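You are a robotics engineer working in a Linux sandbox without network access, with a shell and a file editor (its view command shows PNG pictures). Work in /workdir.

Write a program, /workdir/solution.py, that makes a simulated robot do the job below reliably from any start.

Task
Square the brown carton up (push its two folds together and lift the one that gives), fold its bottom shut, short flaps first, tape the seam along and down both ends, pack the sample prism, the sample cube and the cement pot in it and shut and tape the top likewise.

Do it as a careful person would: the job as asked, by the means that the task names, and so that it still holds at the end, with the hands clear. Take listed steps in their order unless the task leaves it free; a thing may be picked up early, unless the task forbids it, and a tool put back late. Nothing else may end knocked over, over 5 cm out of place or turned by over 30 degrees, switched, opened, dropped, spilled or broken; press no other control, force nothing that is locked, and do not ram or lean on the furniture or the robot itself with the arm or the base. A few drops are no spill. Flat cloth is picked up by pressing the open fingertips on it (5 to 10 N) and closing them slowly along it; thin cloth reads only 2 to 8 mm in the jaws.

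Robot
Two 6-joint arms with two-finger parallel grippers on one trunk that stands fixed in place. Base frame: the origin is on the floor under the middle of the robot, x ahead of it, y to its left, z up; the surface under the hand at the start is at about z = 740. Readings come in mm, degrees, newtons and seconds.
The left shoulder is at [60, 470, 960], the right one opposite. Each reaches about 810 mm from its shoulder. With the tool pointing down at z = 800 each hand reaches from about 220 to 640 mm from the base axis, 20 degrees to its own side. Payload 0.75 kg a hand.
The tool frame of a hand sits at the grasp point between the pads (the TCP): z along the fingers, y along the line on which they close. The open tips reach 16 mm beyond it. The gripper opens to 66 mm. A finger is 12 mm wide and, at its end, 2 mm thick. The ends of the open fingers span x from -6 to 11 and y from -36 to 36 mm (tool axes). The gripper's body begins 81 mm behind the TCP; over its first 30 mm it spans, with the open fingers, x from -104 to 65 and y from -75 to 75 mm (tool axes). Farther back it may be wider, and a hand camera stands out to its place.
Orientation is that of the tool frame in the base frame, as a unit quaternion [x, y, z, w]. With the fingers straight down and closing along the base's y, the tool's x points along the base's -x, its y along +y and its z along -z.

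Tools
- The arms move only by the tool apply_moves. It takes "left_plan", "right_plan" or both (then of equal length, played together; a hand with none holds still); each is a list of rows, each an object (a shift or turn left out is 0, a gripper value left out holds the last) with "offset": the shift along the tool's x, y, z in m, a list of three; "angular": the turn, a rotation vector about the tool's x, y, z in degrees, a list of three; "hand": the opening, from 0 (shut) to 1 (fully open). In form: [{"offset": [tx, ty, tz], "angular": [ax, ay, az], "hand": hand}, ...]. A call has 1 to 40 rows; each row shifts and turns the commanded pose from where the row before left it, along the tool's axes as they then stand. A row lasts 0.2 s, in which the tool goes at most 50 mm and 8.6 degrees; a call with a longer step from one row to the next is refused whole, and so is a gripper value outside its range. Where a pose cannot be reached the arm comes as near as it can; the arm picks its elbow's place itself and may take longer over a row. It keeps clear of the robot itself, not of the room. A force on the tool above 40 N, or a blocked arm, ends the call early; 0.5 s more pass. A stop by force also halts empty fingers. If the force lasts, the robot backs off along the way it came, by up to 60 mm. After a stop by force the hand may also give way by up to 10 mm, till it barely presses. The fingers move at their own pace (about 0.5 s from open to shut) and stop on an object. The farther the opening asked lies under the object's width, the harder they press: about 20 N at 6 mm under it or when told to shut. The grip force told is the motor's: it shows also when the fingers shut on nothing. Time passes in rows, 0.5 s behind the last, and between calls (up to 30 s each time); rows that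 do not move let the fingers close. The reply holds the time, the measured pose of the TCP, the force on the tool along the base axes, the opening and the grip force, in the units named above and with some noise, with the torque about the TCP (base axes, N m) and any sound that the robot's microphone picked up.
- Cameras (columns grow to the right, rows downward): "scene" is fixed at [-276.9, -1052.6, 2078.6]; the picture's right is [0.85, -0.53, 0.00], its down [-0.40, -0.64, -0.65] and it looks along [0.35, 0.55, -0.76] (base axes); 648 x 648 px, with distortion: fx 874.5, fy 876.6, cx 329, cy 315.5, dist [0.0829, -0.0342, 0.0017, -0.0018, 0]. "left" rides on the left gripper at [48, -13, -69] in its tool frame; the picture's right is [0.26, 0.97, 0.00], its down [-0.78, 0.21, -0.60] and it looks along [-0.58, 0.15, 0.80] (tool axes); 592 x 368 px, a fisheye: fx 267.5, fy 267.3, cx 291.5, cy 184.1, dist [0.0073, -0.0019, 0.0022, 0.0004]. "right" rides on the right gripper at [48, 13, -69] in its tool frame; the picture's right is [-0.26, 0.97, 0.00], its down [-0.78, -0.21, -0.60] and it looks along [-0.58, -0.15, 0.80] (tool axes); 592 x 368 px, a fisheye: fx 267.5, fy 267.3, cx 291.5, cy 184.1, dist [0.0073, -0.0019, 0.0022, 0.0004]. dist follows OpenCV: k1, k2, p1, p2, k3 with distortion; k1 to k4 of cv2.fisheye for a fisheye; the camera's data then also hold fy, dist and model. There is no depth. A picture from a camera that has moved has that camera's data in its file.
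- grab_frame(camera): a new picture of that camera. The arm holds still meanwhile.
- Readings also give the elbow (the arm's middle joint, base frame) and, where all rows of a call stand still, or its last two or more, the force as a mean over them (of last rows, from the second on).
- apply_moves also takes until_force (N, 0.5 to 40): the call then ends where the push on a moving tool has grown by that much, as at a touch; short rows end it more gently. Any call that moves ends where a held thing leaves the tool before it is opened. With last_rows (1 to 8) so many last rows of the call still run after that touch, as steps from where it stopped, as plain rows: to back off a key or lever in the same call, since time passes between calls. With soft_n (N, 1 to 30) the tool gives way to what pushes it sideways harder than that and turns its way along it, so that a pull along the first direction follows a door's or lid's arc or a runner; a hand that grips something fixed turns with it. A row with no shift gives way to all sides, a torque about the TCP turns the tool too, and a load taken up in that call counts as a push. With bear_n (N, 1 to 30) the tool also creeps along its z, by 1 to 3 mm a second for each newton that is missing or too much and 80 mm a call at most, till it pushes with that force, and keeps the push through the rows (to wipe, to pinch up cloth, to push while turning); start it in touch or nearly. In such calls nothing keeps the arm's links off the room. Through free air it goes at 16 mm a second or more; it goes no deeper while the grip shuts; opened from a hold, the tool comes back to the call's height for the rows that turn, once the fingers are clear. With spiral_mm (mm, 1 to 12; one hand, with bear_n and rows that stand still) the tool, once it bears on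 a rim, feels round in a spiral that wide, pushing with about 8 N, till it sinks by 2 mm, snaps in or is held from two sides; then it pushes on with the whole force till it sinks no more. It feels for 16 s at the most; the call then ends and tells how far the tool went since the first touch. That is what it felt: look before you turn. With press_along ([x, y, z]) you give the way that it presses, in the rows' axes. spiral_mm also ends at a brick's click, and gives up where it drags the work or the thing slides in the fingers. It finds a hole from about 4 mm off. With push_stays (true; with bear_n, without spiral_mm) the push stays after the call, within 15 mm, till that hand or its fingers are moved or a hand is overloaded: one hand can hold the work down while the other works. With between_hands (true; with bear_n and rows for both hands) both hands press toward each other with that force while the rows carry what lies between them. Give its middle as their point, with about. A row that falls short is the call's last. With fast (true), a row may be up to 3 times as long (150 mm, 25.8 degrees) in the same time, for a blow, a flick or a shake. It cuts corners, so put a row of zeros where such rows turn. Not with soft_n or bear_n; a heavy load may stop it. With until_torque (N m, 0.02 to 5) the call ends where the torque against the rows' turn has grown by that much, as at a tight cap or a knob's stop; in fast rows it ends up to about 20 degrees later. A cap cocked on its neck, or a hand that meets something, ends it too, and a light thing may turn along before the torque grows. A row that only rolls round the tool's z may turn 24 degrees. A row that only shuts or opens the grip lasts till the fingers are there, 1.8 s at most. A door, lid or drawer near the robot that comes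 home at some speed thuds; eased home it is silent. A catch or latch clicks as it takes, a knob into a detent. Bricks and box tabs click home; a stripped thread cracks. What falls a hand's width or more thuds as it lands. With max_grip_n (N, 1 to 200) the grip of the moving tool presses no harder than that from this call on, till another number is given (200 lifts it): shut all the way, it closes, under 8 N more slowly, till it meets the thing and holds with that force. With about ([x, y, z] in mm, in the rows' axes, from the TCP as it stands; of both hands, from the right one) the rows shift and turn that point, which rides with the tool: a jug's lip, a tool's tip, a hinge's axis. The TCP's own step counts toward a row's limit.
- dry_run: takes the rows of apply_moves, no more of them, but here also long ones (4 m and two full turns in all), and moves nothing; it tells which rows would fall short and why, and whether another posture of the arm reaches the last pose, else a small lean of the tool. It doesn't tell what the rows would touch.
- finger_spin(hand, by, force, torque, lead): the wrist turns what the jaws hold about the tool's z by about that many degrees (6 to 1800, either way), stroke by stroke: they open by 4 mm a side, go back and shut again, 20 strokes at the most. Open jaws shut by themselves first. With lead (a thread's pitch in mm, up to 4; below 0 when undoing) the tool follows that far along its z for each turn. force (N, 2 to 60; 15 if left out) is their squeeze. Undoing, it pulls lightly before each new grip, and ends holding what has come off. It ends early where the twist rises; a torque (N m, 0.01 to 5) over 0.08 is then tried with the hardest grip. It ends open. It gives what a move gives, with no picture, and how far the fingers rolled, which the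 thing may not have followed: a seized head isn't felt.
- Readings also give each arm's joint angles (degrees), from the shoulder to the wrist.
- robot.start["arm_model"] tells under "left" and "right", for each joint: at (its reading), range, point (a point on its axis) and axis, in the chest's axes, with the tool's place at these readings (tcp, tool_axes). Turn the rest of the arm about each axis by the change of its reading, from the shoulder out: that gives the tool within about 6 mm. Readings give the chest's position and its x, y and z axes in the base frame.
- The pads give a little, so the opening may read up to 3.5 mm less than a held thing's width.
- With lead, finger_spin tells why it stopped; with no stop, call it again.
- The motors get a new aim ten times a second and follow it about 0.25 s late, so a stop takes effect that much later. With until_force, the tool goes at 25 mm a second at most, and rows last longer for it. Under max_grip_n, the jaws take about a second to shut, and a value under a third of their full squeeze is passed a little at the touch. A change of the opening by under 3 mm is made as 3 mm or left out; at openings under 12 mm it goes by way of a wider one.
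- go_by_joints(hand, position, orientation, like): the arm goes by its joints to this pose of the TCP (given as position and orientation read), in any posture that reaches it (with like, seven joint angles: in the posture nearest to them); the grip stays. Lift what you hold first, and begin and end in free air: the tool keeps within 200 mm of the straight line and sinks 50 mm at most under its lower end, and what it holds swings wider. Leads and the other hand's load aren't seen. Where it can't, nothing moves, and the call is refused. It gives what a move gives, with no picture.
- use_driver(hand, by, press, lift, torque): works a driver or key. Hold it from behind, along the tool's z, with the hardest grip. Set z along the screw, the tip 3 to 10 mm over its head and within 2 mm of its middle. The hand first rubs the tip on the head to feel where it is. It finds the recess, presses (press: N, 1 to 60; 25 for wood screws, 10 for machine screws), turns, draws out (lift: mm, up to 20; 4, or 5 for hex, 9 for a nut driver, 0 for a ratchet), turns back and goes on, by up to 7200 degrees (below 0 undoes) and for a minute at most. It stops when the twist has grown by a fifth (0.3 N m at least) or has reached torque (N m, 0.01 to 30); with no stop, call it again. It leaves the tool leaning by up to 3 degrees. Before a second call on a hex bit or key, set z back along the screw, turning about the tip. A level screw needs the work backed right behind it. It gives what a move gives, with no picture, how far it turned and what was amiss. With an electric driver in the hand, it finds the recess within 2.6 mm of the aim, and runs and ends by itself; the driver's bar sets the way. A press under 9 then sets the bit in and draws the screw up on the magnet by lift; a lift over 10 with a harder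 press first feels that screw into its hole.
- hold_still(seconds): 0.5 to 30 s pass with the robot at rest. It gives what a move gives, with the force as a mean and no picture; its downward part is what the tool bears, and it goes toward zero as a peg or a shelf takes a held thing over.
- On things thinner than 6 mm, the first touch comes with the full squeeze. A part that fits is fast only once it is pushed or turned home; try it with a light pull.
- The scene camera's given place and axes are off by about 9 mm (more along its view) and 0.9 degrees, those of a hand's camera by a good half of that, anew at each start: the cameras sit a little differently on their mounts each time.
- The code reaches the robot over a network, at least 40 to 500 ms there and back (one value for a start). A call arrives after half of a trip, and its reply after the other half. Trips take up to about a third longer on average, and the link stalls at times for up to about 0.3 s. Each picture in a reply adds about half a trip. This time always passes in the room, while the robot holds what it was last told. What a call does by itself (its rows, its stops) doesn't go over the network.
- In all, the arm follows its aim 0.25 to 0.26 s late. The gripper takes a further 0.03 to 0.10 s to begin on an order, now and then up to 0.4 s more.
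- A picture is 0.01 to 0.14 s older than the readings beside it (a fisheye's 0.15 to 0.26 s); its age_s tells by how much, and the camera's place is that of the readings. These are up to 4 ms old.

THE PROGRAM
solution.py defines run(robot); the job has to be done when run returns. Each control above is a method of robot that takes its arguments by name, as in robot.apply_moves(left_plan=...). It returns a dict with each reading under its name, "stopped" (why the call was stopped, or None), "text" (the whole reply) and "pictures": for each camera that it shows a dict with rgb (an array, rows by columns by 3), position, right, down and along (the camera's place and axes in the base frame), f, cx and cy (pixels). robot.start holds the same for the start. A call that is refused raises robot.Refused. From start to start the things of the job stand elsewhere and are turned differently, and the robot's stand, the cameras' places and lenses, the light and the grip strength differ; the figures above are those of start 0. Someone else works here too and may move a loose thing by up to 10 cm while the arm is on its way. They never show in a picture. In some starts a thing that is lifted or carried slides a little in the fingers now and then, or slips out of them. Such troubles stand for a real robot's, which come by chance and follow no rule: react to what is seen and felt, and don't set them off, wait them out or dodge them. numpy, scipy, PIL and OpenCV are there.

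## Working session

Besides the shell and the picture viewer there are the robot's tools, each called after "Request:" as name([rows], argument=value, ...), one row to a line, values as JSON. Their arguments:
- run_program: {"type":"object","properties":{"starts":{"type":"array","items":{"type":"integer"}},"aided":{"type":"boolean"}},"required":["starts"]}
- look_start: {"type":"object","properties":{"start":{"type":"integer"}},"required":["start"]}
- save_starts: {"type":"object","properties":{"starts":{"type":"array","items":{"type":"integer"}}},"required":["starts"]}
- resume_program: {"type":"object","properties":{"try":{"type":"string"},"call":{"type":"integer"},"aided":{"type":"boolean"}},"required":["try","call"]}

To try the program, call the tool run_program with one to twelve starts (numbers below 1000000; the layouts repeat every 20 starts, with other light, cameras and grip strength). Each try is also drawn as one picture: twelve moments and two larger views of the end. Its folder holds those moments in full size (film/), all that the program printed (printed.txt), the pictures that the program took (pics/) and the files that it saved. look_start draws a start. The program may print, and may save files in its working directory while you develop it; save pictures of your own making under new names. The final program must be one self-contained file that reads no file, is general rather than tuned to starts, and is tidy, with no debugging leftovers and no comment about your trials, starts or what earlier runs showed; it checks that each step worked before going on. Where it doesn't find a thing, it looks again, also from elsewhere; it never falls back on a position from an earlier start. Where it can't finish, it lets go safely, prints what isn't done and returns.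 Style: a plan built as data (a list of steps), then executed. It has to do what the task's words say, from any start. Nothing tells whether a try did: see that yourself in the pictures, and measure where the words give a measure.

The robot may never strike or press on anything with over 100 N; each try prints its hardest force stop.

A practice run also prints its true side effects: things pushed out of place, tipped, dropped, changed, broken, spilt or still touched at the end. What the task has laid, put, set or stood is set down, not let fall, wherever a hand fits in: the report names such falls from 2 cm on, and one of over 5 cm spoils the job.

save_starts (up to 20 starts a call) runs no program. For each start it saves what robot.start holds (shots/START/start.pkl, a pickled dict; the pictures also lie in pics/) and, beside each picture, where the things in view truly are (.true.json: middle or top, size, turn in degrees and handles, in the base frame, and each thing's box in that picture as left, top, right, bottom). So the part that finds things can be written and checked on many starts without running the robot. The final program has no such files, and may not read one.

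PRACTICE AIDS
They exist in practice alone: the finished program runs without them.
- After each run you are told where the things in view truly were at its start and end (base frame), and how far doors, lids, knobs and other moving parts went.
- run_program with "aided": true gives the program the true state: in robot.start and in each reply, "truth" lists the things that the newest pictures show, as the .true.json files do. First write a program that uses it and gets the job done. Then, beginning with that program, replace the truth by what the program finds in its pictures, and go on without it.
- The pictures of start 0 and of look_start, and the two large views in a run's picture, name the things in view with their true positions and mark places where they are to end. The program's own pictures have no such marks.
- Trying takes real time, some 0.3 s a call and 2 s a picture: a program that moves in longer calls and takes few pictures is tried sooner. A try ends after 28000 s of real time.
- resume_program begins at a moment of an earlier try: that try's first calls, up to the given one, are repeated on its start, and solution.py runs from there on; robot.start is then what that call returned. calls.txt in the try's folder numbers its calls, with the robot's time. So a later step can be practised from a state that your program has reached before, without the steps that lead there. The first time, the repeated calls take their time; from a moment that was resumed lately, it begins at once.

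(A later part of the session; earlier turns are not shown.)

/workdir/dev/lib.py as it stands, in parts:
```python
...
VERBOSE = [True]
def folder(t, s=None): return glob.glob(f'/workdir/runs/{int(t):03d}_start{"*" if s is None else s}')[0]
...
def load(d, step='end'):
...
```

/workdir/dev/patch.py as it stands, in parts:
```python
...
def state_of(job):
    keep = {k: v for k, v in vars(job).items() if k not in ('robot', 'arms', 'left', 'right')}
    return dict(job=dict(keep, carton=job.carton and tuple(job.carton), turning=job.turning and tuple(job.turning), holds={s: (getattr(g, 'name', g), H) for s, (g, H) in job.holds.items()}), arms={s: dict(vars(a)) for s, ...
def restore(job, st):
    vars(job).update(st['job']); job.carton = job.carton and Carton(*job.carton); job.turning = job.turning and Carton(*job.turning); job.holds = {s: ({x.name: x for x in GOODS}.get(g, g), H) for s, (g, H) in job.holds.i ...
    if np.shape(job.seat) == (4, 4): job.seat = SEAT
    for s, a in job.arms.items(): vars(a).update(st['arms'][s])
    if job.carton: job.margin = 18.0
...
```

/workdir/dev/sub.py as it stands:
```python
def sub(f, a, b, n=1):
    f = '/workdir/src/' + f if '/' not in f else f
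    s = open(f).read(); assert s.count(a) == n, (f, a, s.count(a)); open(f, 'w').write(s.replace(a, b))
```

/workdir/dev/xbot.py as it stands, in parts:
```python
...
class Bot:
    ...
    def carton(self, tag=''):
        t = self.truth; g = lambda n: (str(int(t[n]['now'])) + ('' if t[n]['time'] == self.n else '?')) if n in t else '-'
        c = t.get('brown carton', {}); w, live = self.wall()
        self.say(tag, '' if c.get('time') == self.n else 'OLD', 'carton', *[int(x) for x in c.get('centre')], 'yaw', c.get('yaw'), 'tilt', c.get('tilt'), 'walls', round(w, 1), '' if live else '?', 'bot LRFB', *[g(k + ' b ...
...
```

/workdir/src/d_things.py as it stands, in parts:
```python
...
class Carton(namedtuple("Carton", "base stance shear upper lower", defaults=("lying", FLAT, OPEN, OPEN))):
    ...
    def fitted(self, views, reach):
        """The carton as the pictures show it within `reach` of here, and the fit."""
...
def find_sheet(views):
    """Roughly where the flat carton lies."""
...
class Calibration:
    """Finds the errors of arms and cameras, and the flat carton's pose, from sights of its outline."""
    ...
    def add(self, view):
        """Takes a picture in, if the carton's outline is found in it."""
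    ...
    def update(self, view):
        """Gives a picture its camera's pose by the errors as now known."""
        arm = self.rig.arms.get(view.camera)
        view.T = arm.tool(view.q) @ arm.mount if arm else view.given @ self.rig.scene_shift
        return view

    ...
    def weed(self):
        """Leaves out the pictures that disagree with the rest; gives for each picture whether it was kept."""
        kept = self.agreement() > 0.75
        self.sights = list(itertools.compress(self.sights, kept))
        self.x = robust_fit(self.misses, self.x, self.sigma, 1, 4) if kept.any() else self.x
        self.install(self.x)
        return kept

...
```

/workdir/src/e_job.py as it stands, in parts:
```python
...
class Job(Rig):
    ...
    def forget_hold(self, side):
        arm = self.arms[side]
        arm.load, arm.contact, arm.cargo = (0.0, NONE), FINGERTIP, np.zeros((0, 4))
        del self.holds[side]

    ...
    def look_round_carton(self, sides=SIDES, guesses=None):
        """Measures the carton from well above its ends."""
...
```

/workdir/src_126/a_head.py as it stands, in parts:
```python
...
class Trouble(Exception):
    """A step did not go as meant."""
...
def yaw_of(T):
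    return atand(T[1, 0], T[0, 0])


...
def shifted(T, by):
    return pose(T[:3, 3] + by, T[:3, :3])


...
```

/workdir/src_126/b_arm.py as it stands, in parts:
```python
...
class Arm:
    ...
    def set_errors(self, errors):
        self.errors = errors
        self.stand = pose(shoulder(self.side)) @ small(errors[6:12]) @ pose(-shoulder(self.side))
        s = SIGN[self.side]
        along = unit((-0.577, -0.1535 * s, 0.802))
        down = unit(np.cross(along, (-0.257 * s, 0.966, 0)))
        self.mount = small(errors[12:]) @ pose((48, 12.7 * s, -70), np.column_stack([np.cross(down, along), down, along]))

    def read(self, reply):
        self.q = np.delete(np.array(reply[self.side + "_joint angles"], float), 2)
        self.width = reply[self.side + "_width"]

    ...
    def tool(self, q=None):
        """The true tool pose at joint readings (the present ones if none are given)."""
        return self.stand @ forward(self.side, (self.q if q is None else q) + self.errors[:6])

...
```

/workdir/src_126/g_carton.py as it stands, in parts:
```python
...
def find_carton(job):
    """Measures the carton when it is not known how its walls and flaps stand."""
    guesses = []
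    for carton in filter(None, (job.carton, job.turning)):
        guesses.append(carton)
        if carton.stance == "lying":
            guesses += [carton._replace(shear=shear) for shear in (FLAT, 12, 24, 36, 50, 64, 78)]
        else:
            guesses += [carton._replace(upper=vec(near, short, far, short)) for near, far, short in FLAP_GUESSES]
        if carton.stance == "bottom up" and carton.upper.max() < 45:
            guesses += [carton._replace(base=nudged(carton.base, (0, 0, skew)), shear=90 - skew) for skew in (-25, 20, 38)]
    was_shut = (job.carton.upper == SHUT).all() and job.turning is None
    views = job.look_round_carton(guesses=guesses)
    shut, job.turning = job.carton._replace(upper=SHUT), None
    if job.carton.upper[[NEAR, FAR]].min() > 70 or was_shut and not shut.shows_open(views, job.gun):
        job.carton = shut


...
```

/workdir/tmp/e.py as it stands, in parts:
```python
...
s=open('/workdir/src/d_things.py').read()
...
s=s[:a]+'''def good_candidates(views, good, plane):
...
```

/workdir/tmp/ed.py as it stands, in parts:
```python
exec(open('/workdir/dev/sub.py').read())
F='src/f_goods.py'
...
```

View /workdir/tmp/s.png

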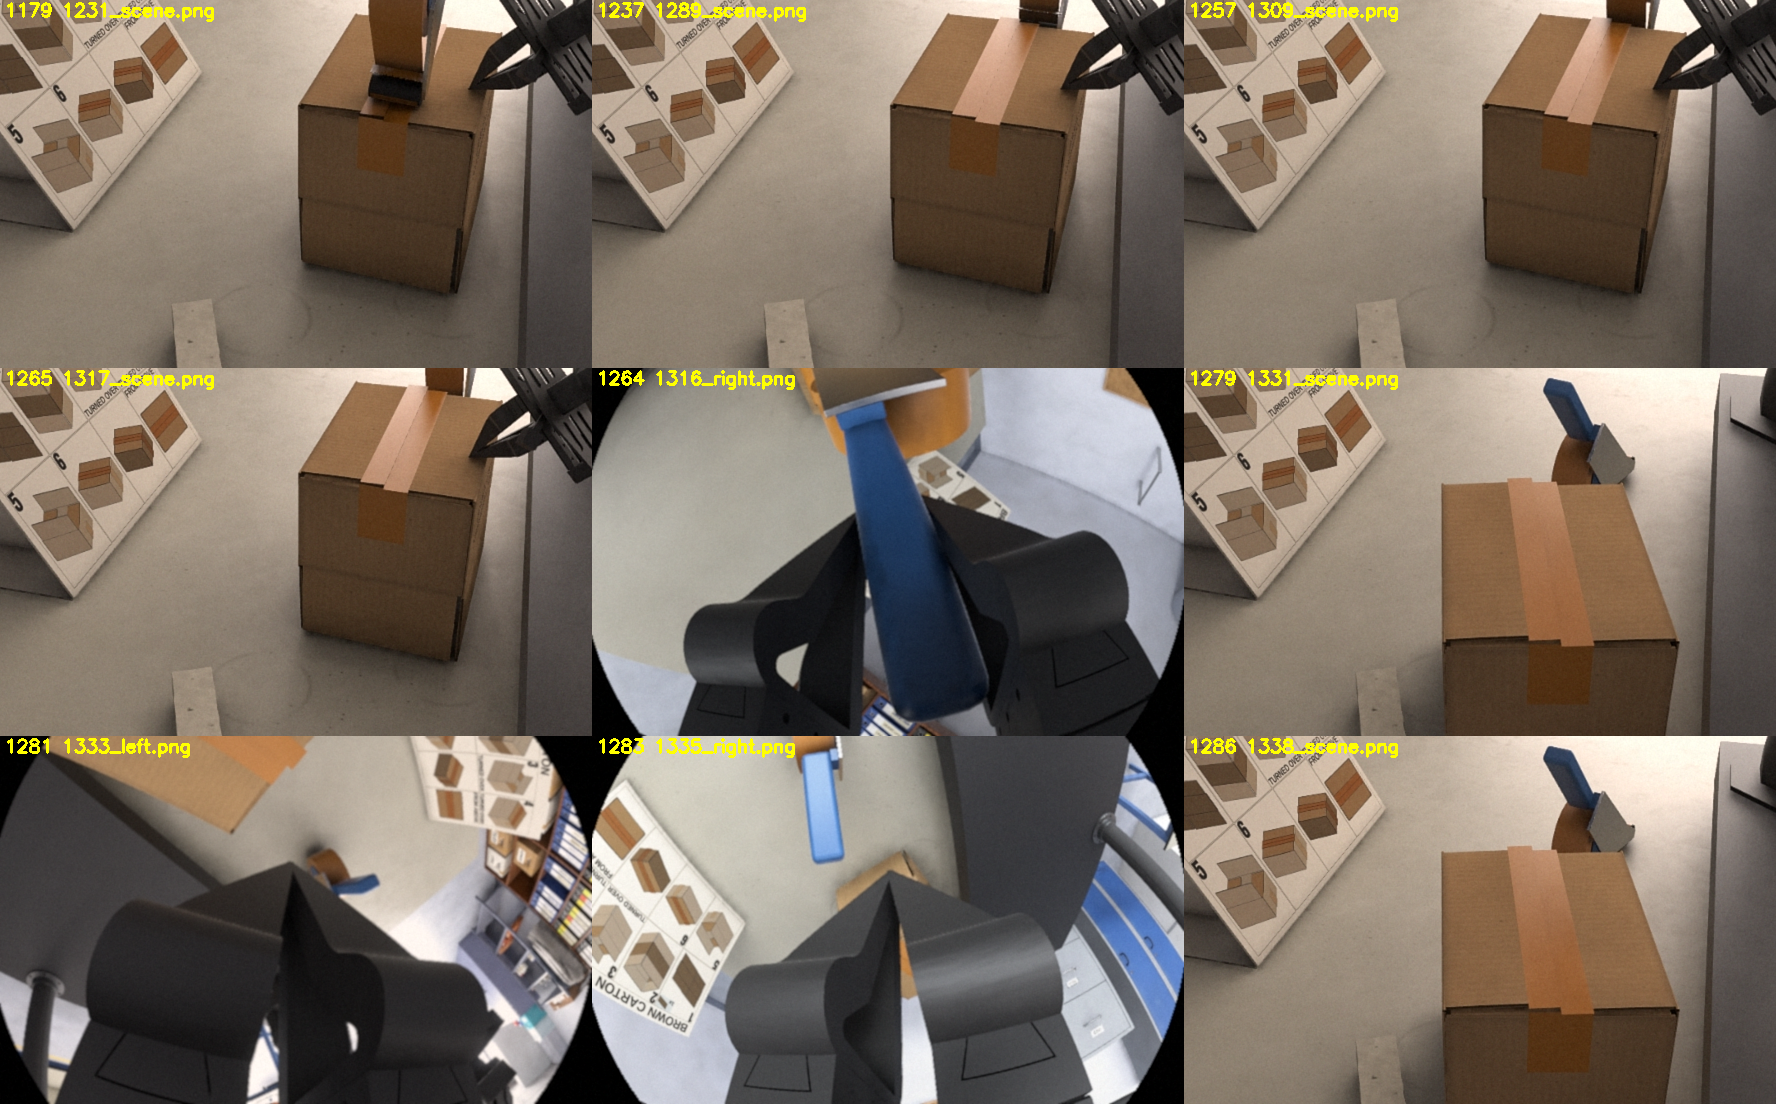

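```bash
cd /workdir && grep -n "^def find_gun" -B14 -A26 src/d_things.py | cut -d- -f2- | cut -c1-170; grep -n "^def centre_carton" -B28 -A26 src/g_carton.py | cut -d- -f2- | cut -c1-170
```

```text
def leaning(slope, roll):
    """The gun's pose with its lowest point on the table, its handle raised by a slope."""
    T = pose(NONE, spin(1, slope) @ spin(0, roll))
    middle, half = GUN.at(T).bounds(np.eye(4))
    return shifted(T, (half[2] - middle[2, 3]) * Z)


def lies_level(place):
    """Whether the gun rests on the table alone."""
    return any(np.abs((place[2] - rest[2] - (0, 0, 0, TABLE)) / (0.1, 0.2, 0.2, 10)).max() < 1 for rest in GUN_RESTS)


187:def find_gun(views, fallen):
    """The tape gun's pose, found by its blue handle and its roll; or None. One that has fallen may lean on something."""
    plane = TopView((100, 800), (-950, 200), 5)
    votes = lru_cache(None)(lambda tint, z: plane.votes(views, tint, z, {"blue": 0.12, "orange": 0.06}[tint]))
    marks = [("blue", HANDLE + along * X) for along in span(50, 20)] + [("orange", ROLL + 44 * heading(a)) for a in (0, 90, 270)]

    def likeliest(rest):
        def score_at(yaw):
            points = [(tint, apply(level(0, 0, TABLE, yaw) @ rest, mark)) for tint, mark in marks]
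            return sum(np.roll(votes(tint, round(p[2], -1)), np.rint(-p[:2] / plane.cell).astype(int), (0, 1)) for tint, p in points)

        score, x, y, yaw = plane.peaks(range(0, 360, 6), score_at)[0]
        return score, level(x, y, TABLE, yaw) @ rest

    def fit_freely(guess):
        moves = pose(apply(guess, HANDLE)) @ pose(NONE, from_rotvec(np.outer(span(24, 8), guess[:3, 0]))) @ pose(-apply(guess, HANDLE))
        moves = (table_moves(guess, 12, 4, 4, 4)[:, None] @ moves).reshape(-1, 4, 4)
        guess = moves[sweep(views, GUN.at(guess), moves, 4)] @ guess
        found = fit(views, lambda x: GUN.at(guess @ small(x)), (8, 8, 8, 8, 6, 6), (9, 7, 5, 4, 3), 6)
        return guess @ small(found.x), found

    fits = [fit_on_table(views, GUN, turned(guess, Z, turn, apply(guess, HANDLE)), 28)
            for _, guess in map(likeliest, GUN_RESTS) for turn in (0, 180)]
    place, found = max(fits, key=lambda pair: merit(pair[1], 0.45))
    log('   gun', place[:3, 3], yaw_of(place), place[2, :3], found.count, found.share, [int(merit(f, 0.45)) for T, f in fits])  #dev
    if fallen:
        leans = [max((likeliest(leaning(slope, roll)) for slope in (-40, -25, 12, 22, 32, 42, 54)), key=lambda pair: pair[0])[1]
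    job.look_round_carton()
    job.turning = None


def stand_bottom_up(job):
    if job.carton.stance == "lying":
        point = vec(28 * cosd(job.carton.shear) / sind(job.carton.shear), 28, 0)
        turn_between_hands(job, point, (-90, 0), 0, 1, (350, 942), Carton(job.spot("bottom up"), "bottom up", 86))


def turn_upright(job):
    if job.carton.stance == "bottom up":
        goal = Carton(job.spot("upright"), "upright", 180 - SQUARE, OPEN, SHUT)
        turn_between_hands(job, -38 * Z, (-85, 95), 5, 0, (352, 915), goal)


def best_toe(job, point, down):
    """The least slant of the hands to the short walls with which both reach a point on them, clear of the platform."""
    def rating(toe):
        pinching = pinch(apply(job.carton.frame, point), job.carton.along, 0, down, 20, toe=toe)
        poses = [*before_pinch(job.carton, point, 0, down, toe).items(), *((side, T) for side, (T, _) in pinching.items())]
        postures = [(side, job.arms[side].joints(T, wrist_up=True)) for side, T in poses]
        rooms = [job.clearance(side, q, set(job.obstacles()) - {"platform"}) if easy(q) else -100 for side, q in postures]
        return min(*rooms, 12) - 0.1 * abs(toe)

    return max(range(-40, 41, 4), key=rating)


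270:def centre_carton(job):
    """Brings a standing carton that has been moved back to its spot: lifted and squared anew if bottom up, else slid."""
    for _ in range(3):
        if job.carton_centred() and abs(job.carton.shear - 90) < (11 if job.carton.stance == "upright" else 4.2):
            return
        if job.pressing:
            job.pressing = False
            job.move(speed=8, left=[(job.left.goal, -2 * Z), shifted(job.left.goal, 25 * Z), shifted(job.left.goal, 120 * Z)])
            find_carton(job)
            continue
        stance = job.carton.stance
        height, lift, down, shear = {"bottom up": (28, 14, 0, SQUARE), "upright": (15, 0, 5, 180 - SQUARE)}[stance]
        goal = job.carton._replace(base=job.spot(stance), shear=shear)
        toe = best_toe(job, height * Z, down)
        log('  toe', toe)  #dev
        pivot = (goal.base[0, 3], goal.frame[2, 3] + height + lift)
        turn_between_hands(job, height * Z, (0, 0), down, int(stance == "bottom up" and toe == 0), pivot, goal, toe)


TOP, SEAM_FORCE = 57.3, 13.0                            # the shut flaps' height over the middle; what holds them
CREASE_ANGLES, CREASE_MOMENTS = (0, 12, 30, 60, 90, 160), vec(0, 200, 330, 420, 450, 500)    # N mm, of a long flap
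# How a fingertip leads a flap: where on it, and with what heading (from the carton's x), dip and roll of the hand.
Stroke = namedtuple("Stroke", "flap offset radius bearing dips roll")
FOLD_LEFT = Stroke(LEFT, 0, 60, 0, (10, 58, 69, 85), 0)      # square to the flap at first, else the tips slide and the tube shears
FOLD_RIGHT = Stroke(RIGHT, 0, 60, 180, (10, 58, 69, 85), 0)
HOLD_LEFT = Stroke(LEFT, 42, 40, 0, (33, 33, 33, 33), 0)
FOLD_NEAR = Stroke(NEAR, 10, 66, 70, (33, 45, 45, 45), 90)
```

```bash
cd /workdir && sed -n 118,176p src/h_tape.py | cut -c1-170; sed -n 1,8p src/g_carton.py
```

```text
def over_gun(job, place, height=0, dip=90):
    """The right hand over the handle of a gun that lies flat, turned as far toward its line as the wrist goes."""
    pinch, toward = apply(place, GUN_PINCH) + height * Z, unit(place[:3, 0] * (1, 1, 0)) * np.sign(place[2, 2])
    hands = [pointing(pinch, spin(2, turn) @ toward, dip, at=PINCH_POINT) for turn in (0, 4, -4, 8, -8, 11, -11)]
    return next((T for T in hands if easy(job.right.joints(T))), hands[0])


def holding_gun_up(job, place, dip=90):
    """The right hand high enough for the gun to hang, and so far out that it would fall clear of the platform."""
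    toward = unit(place[:3, 0] * (1, 1, 0)) * np.sign(place[2, 2])
    ahead = np.clip((HANGING_X - apply(place, GUN_PINCH)[0]) / toward[0], 0, 160) if min(toward[0], place[2, 2]) > 0.5 else 0
    return shifted(over_gun(job, place, 275, dip), ahead * toward)


def see_gun(job, reach):
    """Measures the gun from the right hand above it; forgets its place if it is not seen there."""
    scene, hand = job.look("scene"), job.look("right")
    place, found = fit_on_table([scene, hand], GUN, job.gun, reach)
    if found.share < 0.55:
        place, found = fit_on_table([hand], GUN, job.gun, reach)
    truth_place('blue tape gun', place, found)  #dev
    job.gun = place if found.share > 0.5 and found.count > 30 else None


def come_to_gun(job):
    """Takes the open right hand over the gun's handle, after bringing the gun to lie flat and within reach."""
    def handy():
        q = job.right.joints(np.array([over_gun(job, job.gun), holding_gun_up(job, job.gun)]))
        log('  handy', easy(q), job.clearance("right", q, ignore=("gun", "table")))  #dev
        return easy(q).all() and job.clearance("right", q, ignore=("gun", "table")).min() > 4

    for _ in range(8):
        if job.gun is None:
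            job.find_gun()
        if not lies_level(job.gun):
            lower_gun(job)
        elif abs(job.gun[2, 2]) < 0.5:
            topple_gun(job)
        elif not handy() and norm(way_home(job)) > 40:
            drag_gun(job)
        else:
            before = job.gun
            job.grip("right", 1)
            job.travel("right", over_gun(job, before, 110))
            see_gun(job, 14)
            if job.gun is not None and gap(job.gun, before)[0] < 10:
                return
    raise Trouble("the tape gun does not stay in its place")


def take_gun(job):
    """Lifts the gun in a light grip, so that it swings down, leans the hand and grips hard."""
    come_to_gun(job)
    place = job.gun
    T, trim = over_gun(job, place), job.settle("right", over_gun(job, place, 28)) * (1, 1, 0)
    T = shifted(T, job.feel("right", shifted(T, trim + (TABLE - apply(T, FINGERTIP)[2]) * Z)) * Z)
    job.settle("right", T)
    job.grip("right", 0, 12)
    width = job.grip("right", 0, 12)
# -------------------------------------------------------------------------------------- carton

# Angles of the near, the far and the short flaps.
FLAP_GUESSES = ((0, 0, 0), (0, 0, 22), (0, 0, 45), (0, 0, 65), (0, 0, 85), (0, 50, 88), (22, 22, 90), (45, 45, 90),
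                (68, 68, 90), (90, 90, 90))


def find_carton(job):
```

```bash
cd /workdir && python3 - <<'E'
exec(open('dev/sub.py').read())
sub('g_carton.py','''def find_carton(job):
''','''def search_carton(job, guesses):
    """Measures the carton about where it was, or else farther to either side; gives the pictures."""
    for aside in (0, 200, -200):
        with suppress(Trouble):
            return job.look_round_carton(guesses=[guess._replace(base=shifted(guess.base, aside * Y)) for guess in guesses])
    raise Trouble("the carton cannot be found")


def find_carton(job):
''')
sub('g_carton.py','''    views = job.look_round_carton(guesses=guesses)
    shut, job.turning''','''    views = search_carton(job, guesses)
    shut, job.turning''')
E
grep -n "def restore" -B8 -A34 dev/patch.py | cut -c1-200; python3 - <<'E'
import pickle
print([(s[0],s[1]) for s in pickle.load(open('/workdir/runs/127_start103/dev.pkl','rb'))['states']])
E
```

```text
30-def truth_hold(job, good):
31-    T = job.left.tool() @ job.holds['left'][1]; log('  held', good.name, apply(T, good.half[2] * Z), 'width', job.left.width, '| true', brief(good.name))
32-def truth_carton(c, found=None, reach=None, hands=''):
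33-    near = c.solid.frames[0 if c.stance != 'upright' else 2, :3, 3]; w = true('right wall')
34-    log('  carton', c.stance, c.base[:2, 3], yaw_of(c.base), 'shear', c.shear, np.round(c.upper).astype(int), found and (reach, ''.join(h[0] for h in hands), found.count, round(found.share, 2)), 'f
35-def state_of(job):
36-    keep = {k: v for k, v in vars(job).items() if k not in ('robot', 'arms', 'left', 'right')}
37-    return dict(job=dict(keep, carton=job.carton and tuple(job.carton), turning=job.turning and tuple(job.turning), holds={s: (getattr(g, 'name', g), H) for s, (g, H) in job.holds.items()}), arms={
38:def restore(job, st):
39-    vars(job).update(st['job']); job.carton = job.carton and Carton(*job.carton); job.turning = job.turning and Carton(*job.turning); job.holds = {s: ({x.name: x for x in GOODS}.get(g, g), H) for s
40-    if np.shape(job.seat) == (4, 4): job.seat = SEAT
41-    for s, a in job.arms.items(): vars(a).update(st['arms'][s])
42-    if job.carton: job.margin = 18.0
43-def mark(job, name):
44-    DEV['states'].append((name, DEV['n'], pickle.dumps(state_of(job))))
45-def skip_step(job, number, step):
46-    DEV['job'] = job
47-    if 'RESUME' in globals() and not DEV.get('resumed'):
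48-        if step.name != RESUME[0]: return True
49-        DEV['resumed'] = True; restore(job, pickle.loads(RESUME[2]))
50-        if globals().get('UPSET'): regroup(job)
51-    if DEV.get('stopped'): return True
52-    DEV['step'] = step.name; mark(job, step.name); log('=====', step.name, 'clock', int(DEV['clock']), 'cpu', int(_time.process_time()))
53-    if step.name == globals().get('UNTIL'): DEV['stopped'] = True; return True
54-_run = run
55-def run(robot):
56-    take_truth(robot.start)
57-    try: _run(robot)
58-    except Exception:
59-        log(traceback.format_exc()); print(traceback.format_exc()[-400:])
60-    if 'job' in DEV: mark(DEV['job'], 'end')
61-    log('end clock', int(DEV['clock']), 'cpu', int(_time.process_time()))
62-    pickle.dump({k: DEV[k] for k in ('states', 'views')}, open('dev.pkl', 'wb'))
63-def true_hold(job, T=None, g=None):
64-    """gun in the right tool, from the truth"""
65-    g = g or true('blue tape gun'); T = job.right.tool() if T is None else T; c = apply(inv(T), g['centre']); h = apply(inv(T), g['handles'][0])
66-    d = c - h; gx = unit(d - Y * (d @ Y)); R = np.column_stack([gx, Y, np.cross(gx, Y)]) @ rot(Z, np.degrees(np.arcsin(d @ Y / 94.5) - np.arcsin(17 / 94.5)))
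67-    return pose(c - R @ vec(0, 0, 29), R)
68-def hold_text(H):
69-    return f"pivot {atand(H[0, 0], H[2, 0]):.1f} inplane {np.degrees(np.arcsin(H[1, 0])):.1f} twist {np.degrees(np.arcsin(H[1, 2])):.1f} grip {apply(inv(H), PINCH_POINT)} roller {apply(H, ROLLER)}"
70-def truth_gun(job, found=None):
71-    log('  hold', hold_text(job.holds['right'][1]), found and (found.count, round(found.share, 2)), 'w', job.right.width, *(['| true', hold_text(true_hold(job)), true('blue tape gun')['age']] if tr
72-def truth_roller(job, w):
[('calibrate', 0), ('survey', 136), ('make room', 184), ('make room', 247), ('open', 378), ('square', 450), ('stand', 479), ('centre bottom', 512), ('shut bottom', 512), ('take gun', 582), ('tape bottom', 611), ('centre bottom', 804), ('shut bottom', 828), ('take gun', 840), ('tape bottom', 874), ('centre bottom', 1080), ('shut bottom', 1104), ('centre bottom', 1128), ('shut bottom', 1143), ('take gun', 1157), ('tape bottom', 1184), ('gun back', 1370), ('end', 1370)]
```

```bash
cd /workdir && cat > tmp/mk.py <<'E'
import os; os.environ['OMP_NUM_THREADS']='1'
exec(open('/workdir/dev/lib.py').read())
VERBOSE[0]=False
d=folder(127,103); D=pickle.load(open(d+'/dev.pkl','rb'))
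job,views=load(d,'calibrate')
vs=[v for v in views if v.step=='calibrate']; job.scene_shift=np.eye(4)
for v in vs:
    a=job.arms.get(v.camera); v.T=a.tool(v.q)@a.mount if a else v.given
C=Calibration(job,find_sheet(vs[:1]*2+vs[:3]))
for v in vs: C.add(C.update(v))
C.weed(); shift=job.scene_shift; errs={s:a.errors.copy() for s,a in job.arms.items()}
restore(job,pickle.loads([s for s in D['states'] if s[0]=='tape bottom'][0][2])); carton=job.carton
restore(job,pickle.loads([s for s in D['states'] if s[0]=='gun back'][0][2]))
job.carton=carton; job.scene_shift=shift; job.places={}; job.pressing=False
for s,a in job.arms.items(): a.set_errors(errs[s])
job.forget_hold('right'); job.gun=None
st=state_of(job); print(st['arms']['left'].keys())
open('/workdir/dev/x103.py','w').write(f"RESUME = {('gun back',1278,pickle.dumps(st))!r}\nUPSET = True\n")
E
python3 tmp/mk.py; grep -n "def __init__" -A16 src/b_arm.py | sed -n 1,60p | cut -c1-150 | grep -n "aim\|goal\|q\b\|push"
```

```text
dict_keys(['side', 'errors', 'stand', 'mount', 'q', 'width', 'contact', 'load', 'cargo', 'aim', 'push', 'way', 'sent', 'unrubbed'])
5:86-        self.contact = FINGERTIP                        # where pushes act, in the tool frame
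```

```bash
cd /workdir && python3 - <<'E'
import pickle
exec(open('dev/x103.py').read())
st=pickle.loads(RESUME[2])
for a in st['arms'].values():
    for k in ('q','aim','push','way','sent','unrubbed','width'): a.pop(k)
open('dev/x103.py','w').write(f"RESUME = {('gun back',1278,pickle.dumps(st))!r}\nUPSET = True\n")
E
sed -n 76,102p src/b_arm.py | cut -c1-160; dev/build extra x103.py until "centre top"
```

```text
    return pose(place - R @ at, R)


class Arm:
    """One arm: its measured errors, how it sags and yields, and what it was last told."""

    def __init__(self, side, reply):
        self.side = side
        self.set_errors(np.zeros(18))
        self.read(reply)
        self.contact = FINGERTIP                        # where pushes act, in the tool frame
        self.load = (0.0, NONE)                         # a held thing's weight and centre
        self.cargo = np.zeros((0, 4))                   # balls that cover a held thing
        self.let_be()

    def set_errors(self, errors):
        self.errors = errors
        self.stand = pose(shoulder(self.side)) @ small(errors[6:12]) @ pose(-shoulder(self.side))
        s = SIGN[self.side]
        along = unit((-0.577, -0.1535 * s, 0.802))
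        down = unit(np.cross(along, (-0.257 * s, 0.966, 0)))
        self.mount = small(errors[12:]) @ pose((48, 12.7 * s, -70), np.column_stack([np.cross(down, along), down, along]))

    def read(self, reply):
        self.q = np.delete(np.array(reply[self.side + "_joint angles"], float), 2)
        self.width = reply[self.side + "_width"]
```

Request:
resume_program(try="126_start103", call=1278, aided=true)

```text
start 103: the program ran to its end; ended at 2193 s after 52 calls; force stops 0; side effects: none; picture: runs/128_start103/film.png
truly, at the start (base frame, mm): brown carton middle [285.0, -77.0, 742.0], turned -86.0 degrees; sample prism middle [542.0, 85.0, 760.0], turned -36.0 degrees; brown carton inside top [236.0, -81.0, 828.0], turned -86.0 degrees; sample cube middle [298.0, 110.0, 765.0], turned -45.0 degrees; cement pot middle [366.0, 203.0, 763.0], turned 167.0 degrees; brown carton back top flap middle [395.0, -241.0, 752.0], turned to 0.0 degrees (shut 90.0, open 0.0); brown carton back wall middle [296.0, -247.0, 752.0], turned to 178.0 degrees (shut 90.0, open 0.0); brown carton front top flap middle [384.0, -71.0, 742.0], turned to 0.0 degrees (shut 90.0, open 0.0); brown carton left top flap middle [378.0, -36.0, 749.0], turned to 0.0 degrees (shut 90.0, open 0.0); brown carton left wall middle [283.0, -42.0, 749.0], turned to 2.0 degrees (shut 90.0, open 0.0); brown carton back bottom flap middle [198.0, -253.0, 752.0], turned to 0.0 degrees (shut 90.0, open 0.0); brown carton front bottom flap middle [187.0, -84.0, 742.0], turned to 0.0 degrees (shut 90.0, open 0.0); brown carton left bottom flap middle [188.0, -49.0, 749.0], turned to 0.0 degrees (shut 90.0, open 0.0); leaflet middle [769.0, -230.0, 873.0], turned -92.0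 degrees; blue tape gun middle [443.0, -558.0, 769.0], turned 18.0 degrees
truly, at the end (base frame, mm): brown carton middle [315.0, -123.0, 746.0], turned -84.0 degrees; sample prism middle [458.0, 180.0, 760.0], turned -66.0 degrees; brown carton inside top [266.0, -131.0, 833.0], turned -84.0 degrees; sample cube middle [406.0, 331.0, 765.0], turned -21.0 degrees; cement pot middle [319.0, 276.0, 763.0], turned 166.0 degrees; brown carton left bottom flap middle [217.0, -99.0, 754.0], turned to -0.1 degrees (shut 90.0, open 0.0); brown carton left wall middle [311.0, -88.0, 754.0], turned to 2.0 degrees (shut 90.0, open 0.0); brown carton front bottom flap middle [217.0, -134.0, 746.0], turned to 0.4 degrees (shut 90.0, open 0.0); blue tape gun middle [207.0, -441.0, 795.0], turned 91.0 degrees; brown carton back bottom flap middle [236.0, -303.0, 750.0], turned to 0.4 degrees (shut 90.0, open 0.0); brown carton back wall middle [335.0, -292.0, 750.0], turned to 178.0 degrees (shut 90.0, open 0.0); brown carton left top flap middle [406.0, -77.0, 754.0], turned to 0.1 degrees (shut 90.0, open 0.0); brown carton front top flap middle [414.0, -112.0, 746.0], turned to 0.0 degrees (shut 90.0, open 0.0); brown carton back top flap middle [433.0, -281.0, 750.0], turned to 0.1 degrees (shut 90.0, open 0.0)
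truly, parts that move: brown carton back top flap turns from 90 (shut) to 0 (open) degrees: 0 at the start, 0 to 0.1 on the way, 0.1 at the end; brown carton back wall turns from 90 (shut) to 0 (open) degrees: 178 at the start, 178 to 178 on the way, 178 at the end; brown carton front top flap turns from 90 (shut) to 0 (open) degrees: 0 at the start, 0 to 0.1 on the way, 0 at the end; brown carton left top flap turns from 90 (shut) to 0 (open) degrees: 0 at the start, 0 to 0.1 on the way, 0.1 at the end; brown carton left wall turns from 90 (shut) to 0 (open) degrees: 2 at the start, 2 to 2 on the way, 2 at the end; brown carton back bottom flap turns from 90 (shut) to 0 (open) degrees: 0 at the start, 0 to 0.4 on the way, 0.4 at the end; brown carton front bottom flap turns from 90 (shut) to 0 (open) degrees: 0 at the start, 0 to 0.4 on the way, 0.4 at the end; brown carton left bottom flap turns from 90 (shut) to 0 (open) degrees: 0 at the start, -0.1 to 0 on the way, -0.1 at the end
globals().get('UPSET'): regroup(job)
                               ~~~~~~~^^^^^
  File "solution.py", line 2691, in regroup
    find_carton(job)
    ~~~~~~~~~~~^^^^^
  File "solution.py", line 1818, in find_carton
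    views = search_carton(job, guesses)
  File "solution.py", line 1803, in search_carton
    raise Trouble("the carton cannot be found")
<run_path>.Trouble: the carton cannot be found
```

```bash
cd /workdir && grep -n "^class View" -A32 src/c_vision.py | cut -c1-150; sed -n 13,22p dev/lib.py | cut -c1-220; cat runs/126_start103/pics/1331_scene.json | tr -d ' \n' | cut -c1-400
```

```text
3:class View:
4-    """A picture with its camera; each tint is an image that is high on things of that colour."""
5-
6-    def __init__(self, picture):
7-        R = np.column_stack([picture["right"], picture["down"], picture["along"]]).astype(float)
8-        self.T = pose(picture["position"], Rotation.from_matrix(R).as_matrix())
9-        self.focal = vec(picture["f"], picture.get("fy", picture["f"]))
10-        self.centre = vec(picture["cx"], picture["cy"])
11-        self.dist = np.asarray(picture.get("dist", np.zeros(5)), float)
12-        self.fisheye = picture.get("model") == "fisheye"
13-        self.hiding = np.zeros((0, 4))
14-        self.rgb = np.asarray(picture["rgb"])
15-        self.size = vec(self.rgb.shape[1], self.rgb.shape[0])
16-        self.gains = np.ones(3)
17-        self.tints = {}
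18-
19-    def table_gains(self):
20-        """The colour gains that make the table, which fills most of a wide picture, neutral."""
21-        points = grid(range(220, 760, 12), range(-680, 300, 12), (TABLE,))
22-        column, row = self.project(points[self.sees(points)]).astype(int).T
23-        colours = self.rgb[row, column] + 1.0
24-        colours = colours[colours.sum(1) > 0.6 * np.percentile(colours.sum(1), 75)]
25-        shares = colours / colours.mean(1, keepdims=True)
26-        warmth = shares[:, 0] - shares[:, 2]
27-        return 1 / np.median(shares[warmth < np.percentile(warmth, 15) + 0.2], 0) if len(shares) > 50 else np.ones(3)
28-
29-    def tint(self, name):
30-        if name not in self.tints:
31-            red, green, blue = cv2.split(cv2.GaussianBlur((self.rgb * self.gains).astype(np.float32), (0, 0), 0.6))
32-            total = red + green + blue + 20
33-            self.tints[name] = {"brown": lambda: (red - blue) / total,
34-                                "orange": lambda: np.maximum((red - blue) / total - 0.15, 0),
35-                                "blue": lambda: np.maximum((blue - red) / total, 0),
    files = sorted(glob.glob(d + '/pics/*.png'), key=lambda f: int(os.path.basename(f).split('_')[0]))
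    files = files[len(files) - len(D['views']):]; views = []
    for e, f in zip(D['views'], files):
        assert e['camera'] in os.path.basename(f), (e['camera'], f)
        v = View.__new__(View); vars(v).update(e); v.tints = {}; v.rgb = cv2.imread(f)[:, :, ::-1].copy(); views.append(v)
    return job, views
def draw(v, solid=None, matches=None, balls=False):
    im = v.rgb[:, :, ::-1].copy()
    if solid is not None:
        for p in outline_in(v, solid, 5).uv: cv2.circle(im, tuple(np.round(p * 4).astype(int)), 3, (0, 255, 0), -1, cv2.LINE_AA, 2)
{"position":[233.3,728.6,1353.2],"right":[-0.9709,-0.2397,0.0],"down":[-0.1316,0.5331,-0.8357],"along":[0.2003,-0.8114,-0.5491],"f":874.5,"cx":329.0,"cy":315.5,"fy":876.6,"dist":[0.0829,-0.0342,0.0017,-0.0018,0],"model":"radial","age_s":0.083}
```

```bash
cd /workdir && cat > tmp/ws.py <<'E'
import os; os.environ['OMP_NUM_THREADS']='1'
exec(open('/workdir/dev/lib.py').read())
VERBOSE[0]=False
exec(open('/workdir/dev/x103.py').read())
job,views=load(folder(127,103),'gun back'); restore(job,pickle.loads(RESUME[2]))
v=copy([v for v in views if v.camera=='scene' and v.step=='tape bottom'][0]); v.tints={}; v.hiding=np.zeros((0,4)); v.T=v.given@job.scene_shift
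for pic in ('1331','1338'):
  v.rgb=cv2.imread(f'/workdir/runs/126_start103/pics/{pic}_scene.png')[:,:,::-1].copy(); v.tints={}
  for aside in (0,200,-200):
    g=job.carton._replace(base=shifted(job.carton.base,aside*Y))
    for reach in (18,130):
        c,f=g.fitted([v],reach); print(pic,aside,reach,np.round(c.base[:2,3]),round(yaw_of(c.base)),f.count,round(f.share,2))
E
python3 tmp/ws.py
```

```text
1331 0 18 [ 314. -108.] -89 6 0.05
1331 0 130 [356.  11.] -75 64 0.52
1331 200 18 [298.  84.] -96 43 0.35
1331 200 130 [331. 100.] -73 122 0.91
1331 -200 18 [ 339. -322.] -90 3 0.02
1331 -200 130 [ 328. -190.] -76 3 0.02
1338 0 18 [ 330. -111.] -87 6 0.04
1338 0 130 [367. -33.] -76 59 0.39
1338 200 18 [313. 101.] -83 58 0.43
1338 200 130 [331. 100.] -73 128 0.91
1338 -200 18 [ 334. -319.] -91 2 0.01
1338 -200 130 [ 320. -185.] -72 2 0.01
```

```bash
cd /workdir && dev/build final && cp solution.py final_129.py && rm -rf src_129 && cp -r src src_129 && diff final_126.py solution.py; grep -c "#dev\|truth\|log(" solution.py
```

```text
1171a1172,1175
>         if norm(self.x[36:39]) > 22:                    # the outline alone hardly tells the scene camera's shift from its turn
>             self.sigma[36:39] = 3, 3, 5
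>             for scale in (4, 1):
>                 self.x = robust_fit(self.misses, self.x, self.sigma, scale, 2)
1327c1331
<     def measure_carton(self, *hands, guesses=None, least=25):
---
>     def measure_carton(self, *hands, guesses=None, points=25, accord=0.58):
1336,1337c1340,1341
<                 if found.count > least and merit(found, 0.58) > 1.05 * rating:
<                     best, rating, share = carton, merit(found, 0.58), found.share
---
>                 if found.count > points and merit(found, accord) > 1.05 * rating:
>                     best, rating, share = carton, merit(found, accord), found.share
1346c1350
<         """Measures a carton that a hand holds in its place, if enough of it is in sight."""
---
>         """Measures a carton that a hand holds in its place, if enough of it is clearly in sight."""
1348c1352
<             self.measure_carton(*hands, least=55)
---
>             self.measure_carton(*hands, points=55, accord=0.78)
1766a1771,1778
> def search_carton(job, guesses):
>     """Measures the carton about where it was, or else farther to either side; gives the pictures."""
>     for aside in (0, 200, -200):
>         with suppress(Trouble):
>             return job.look_round_carton(guesses=[guess._replace(base=shifted(guess.base, aside * Y)) for guess in guesses])
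>     raise Trouble("the carton cannot be found")
> 
> 
1779c1791
<     views = job.look_round_carton(guesses=guesses)
---
>     views = search_carton(job, guesses)
2445c2457
<     for height in (46, 40, 34):
---
>     for height in (46, 40, 34, 34):
2447c2459,2462
<         if roller_place(job)[2] < TOP - 6:
---
>         along, _, reached = roller_place(job)
>         if along < WALL - 9 and reached < TOP + 3:      # the wall lies farther in than measured
>             job.carton = job.carton._replace(base=shifted(job.carton.base, (along - WALL) * job.carton.along))
>         elif reached < TOP - 6:
1
```

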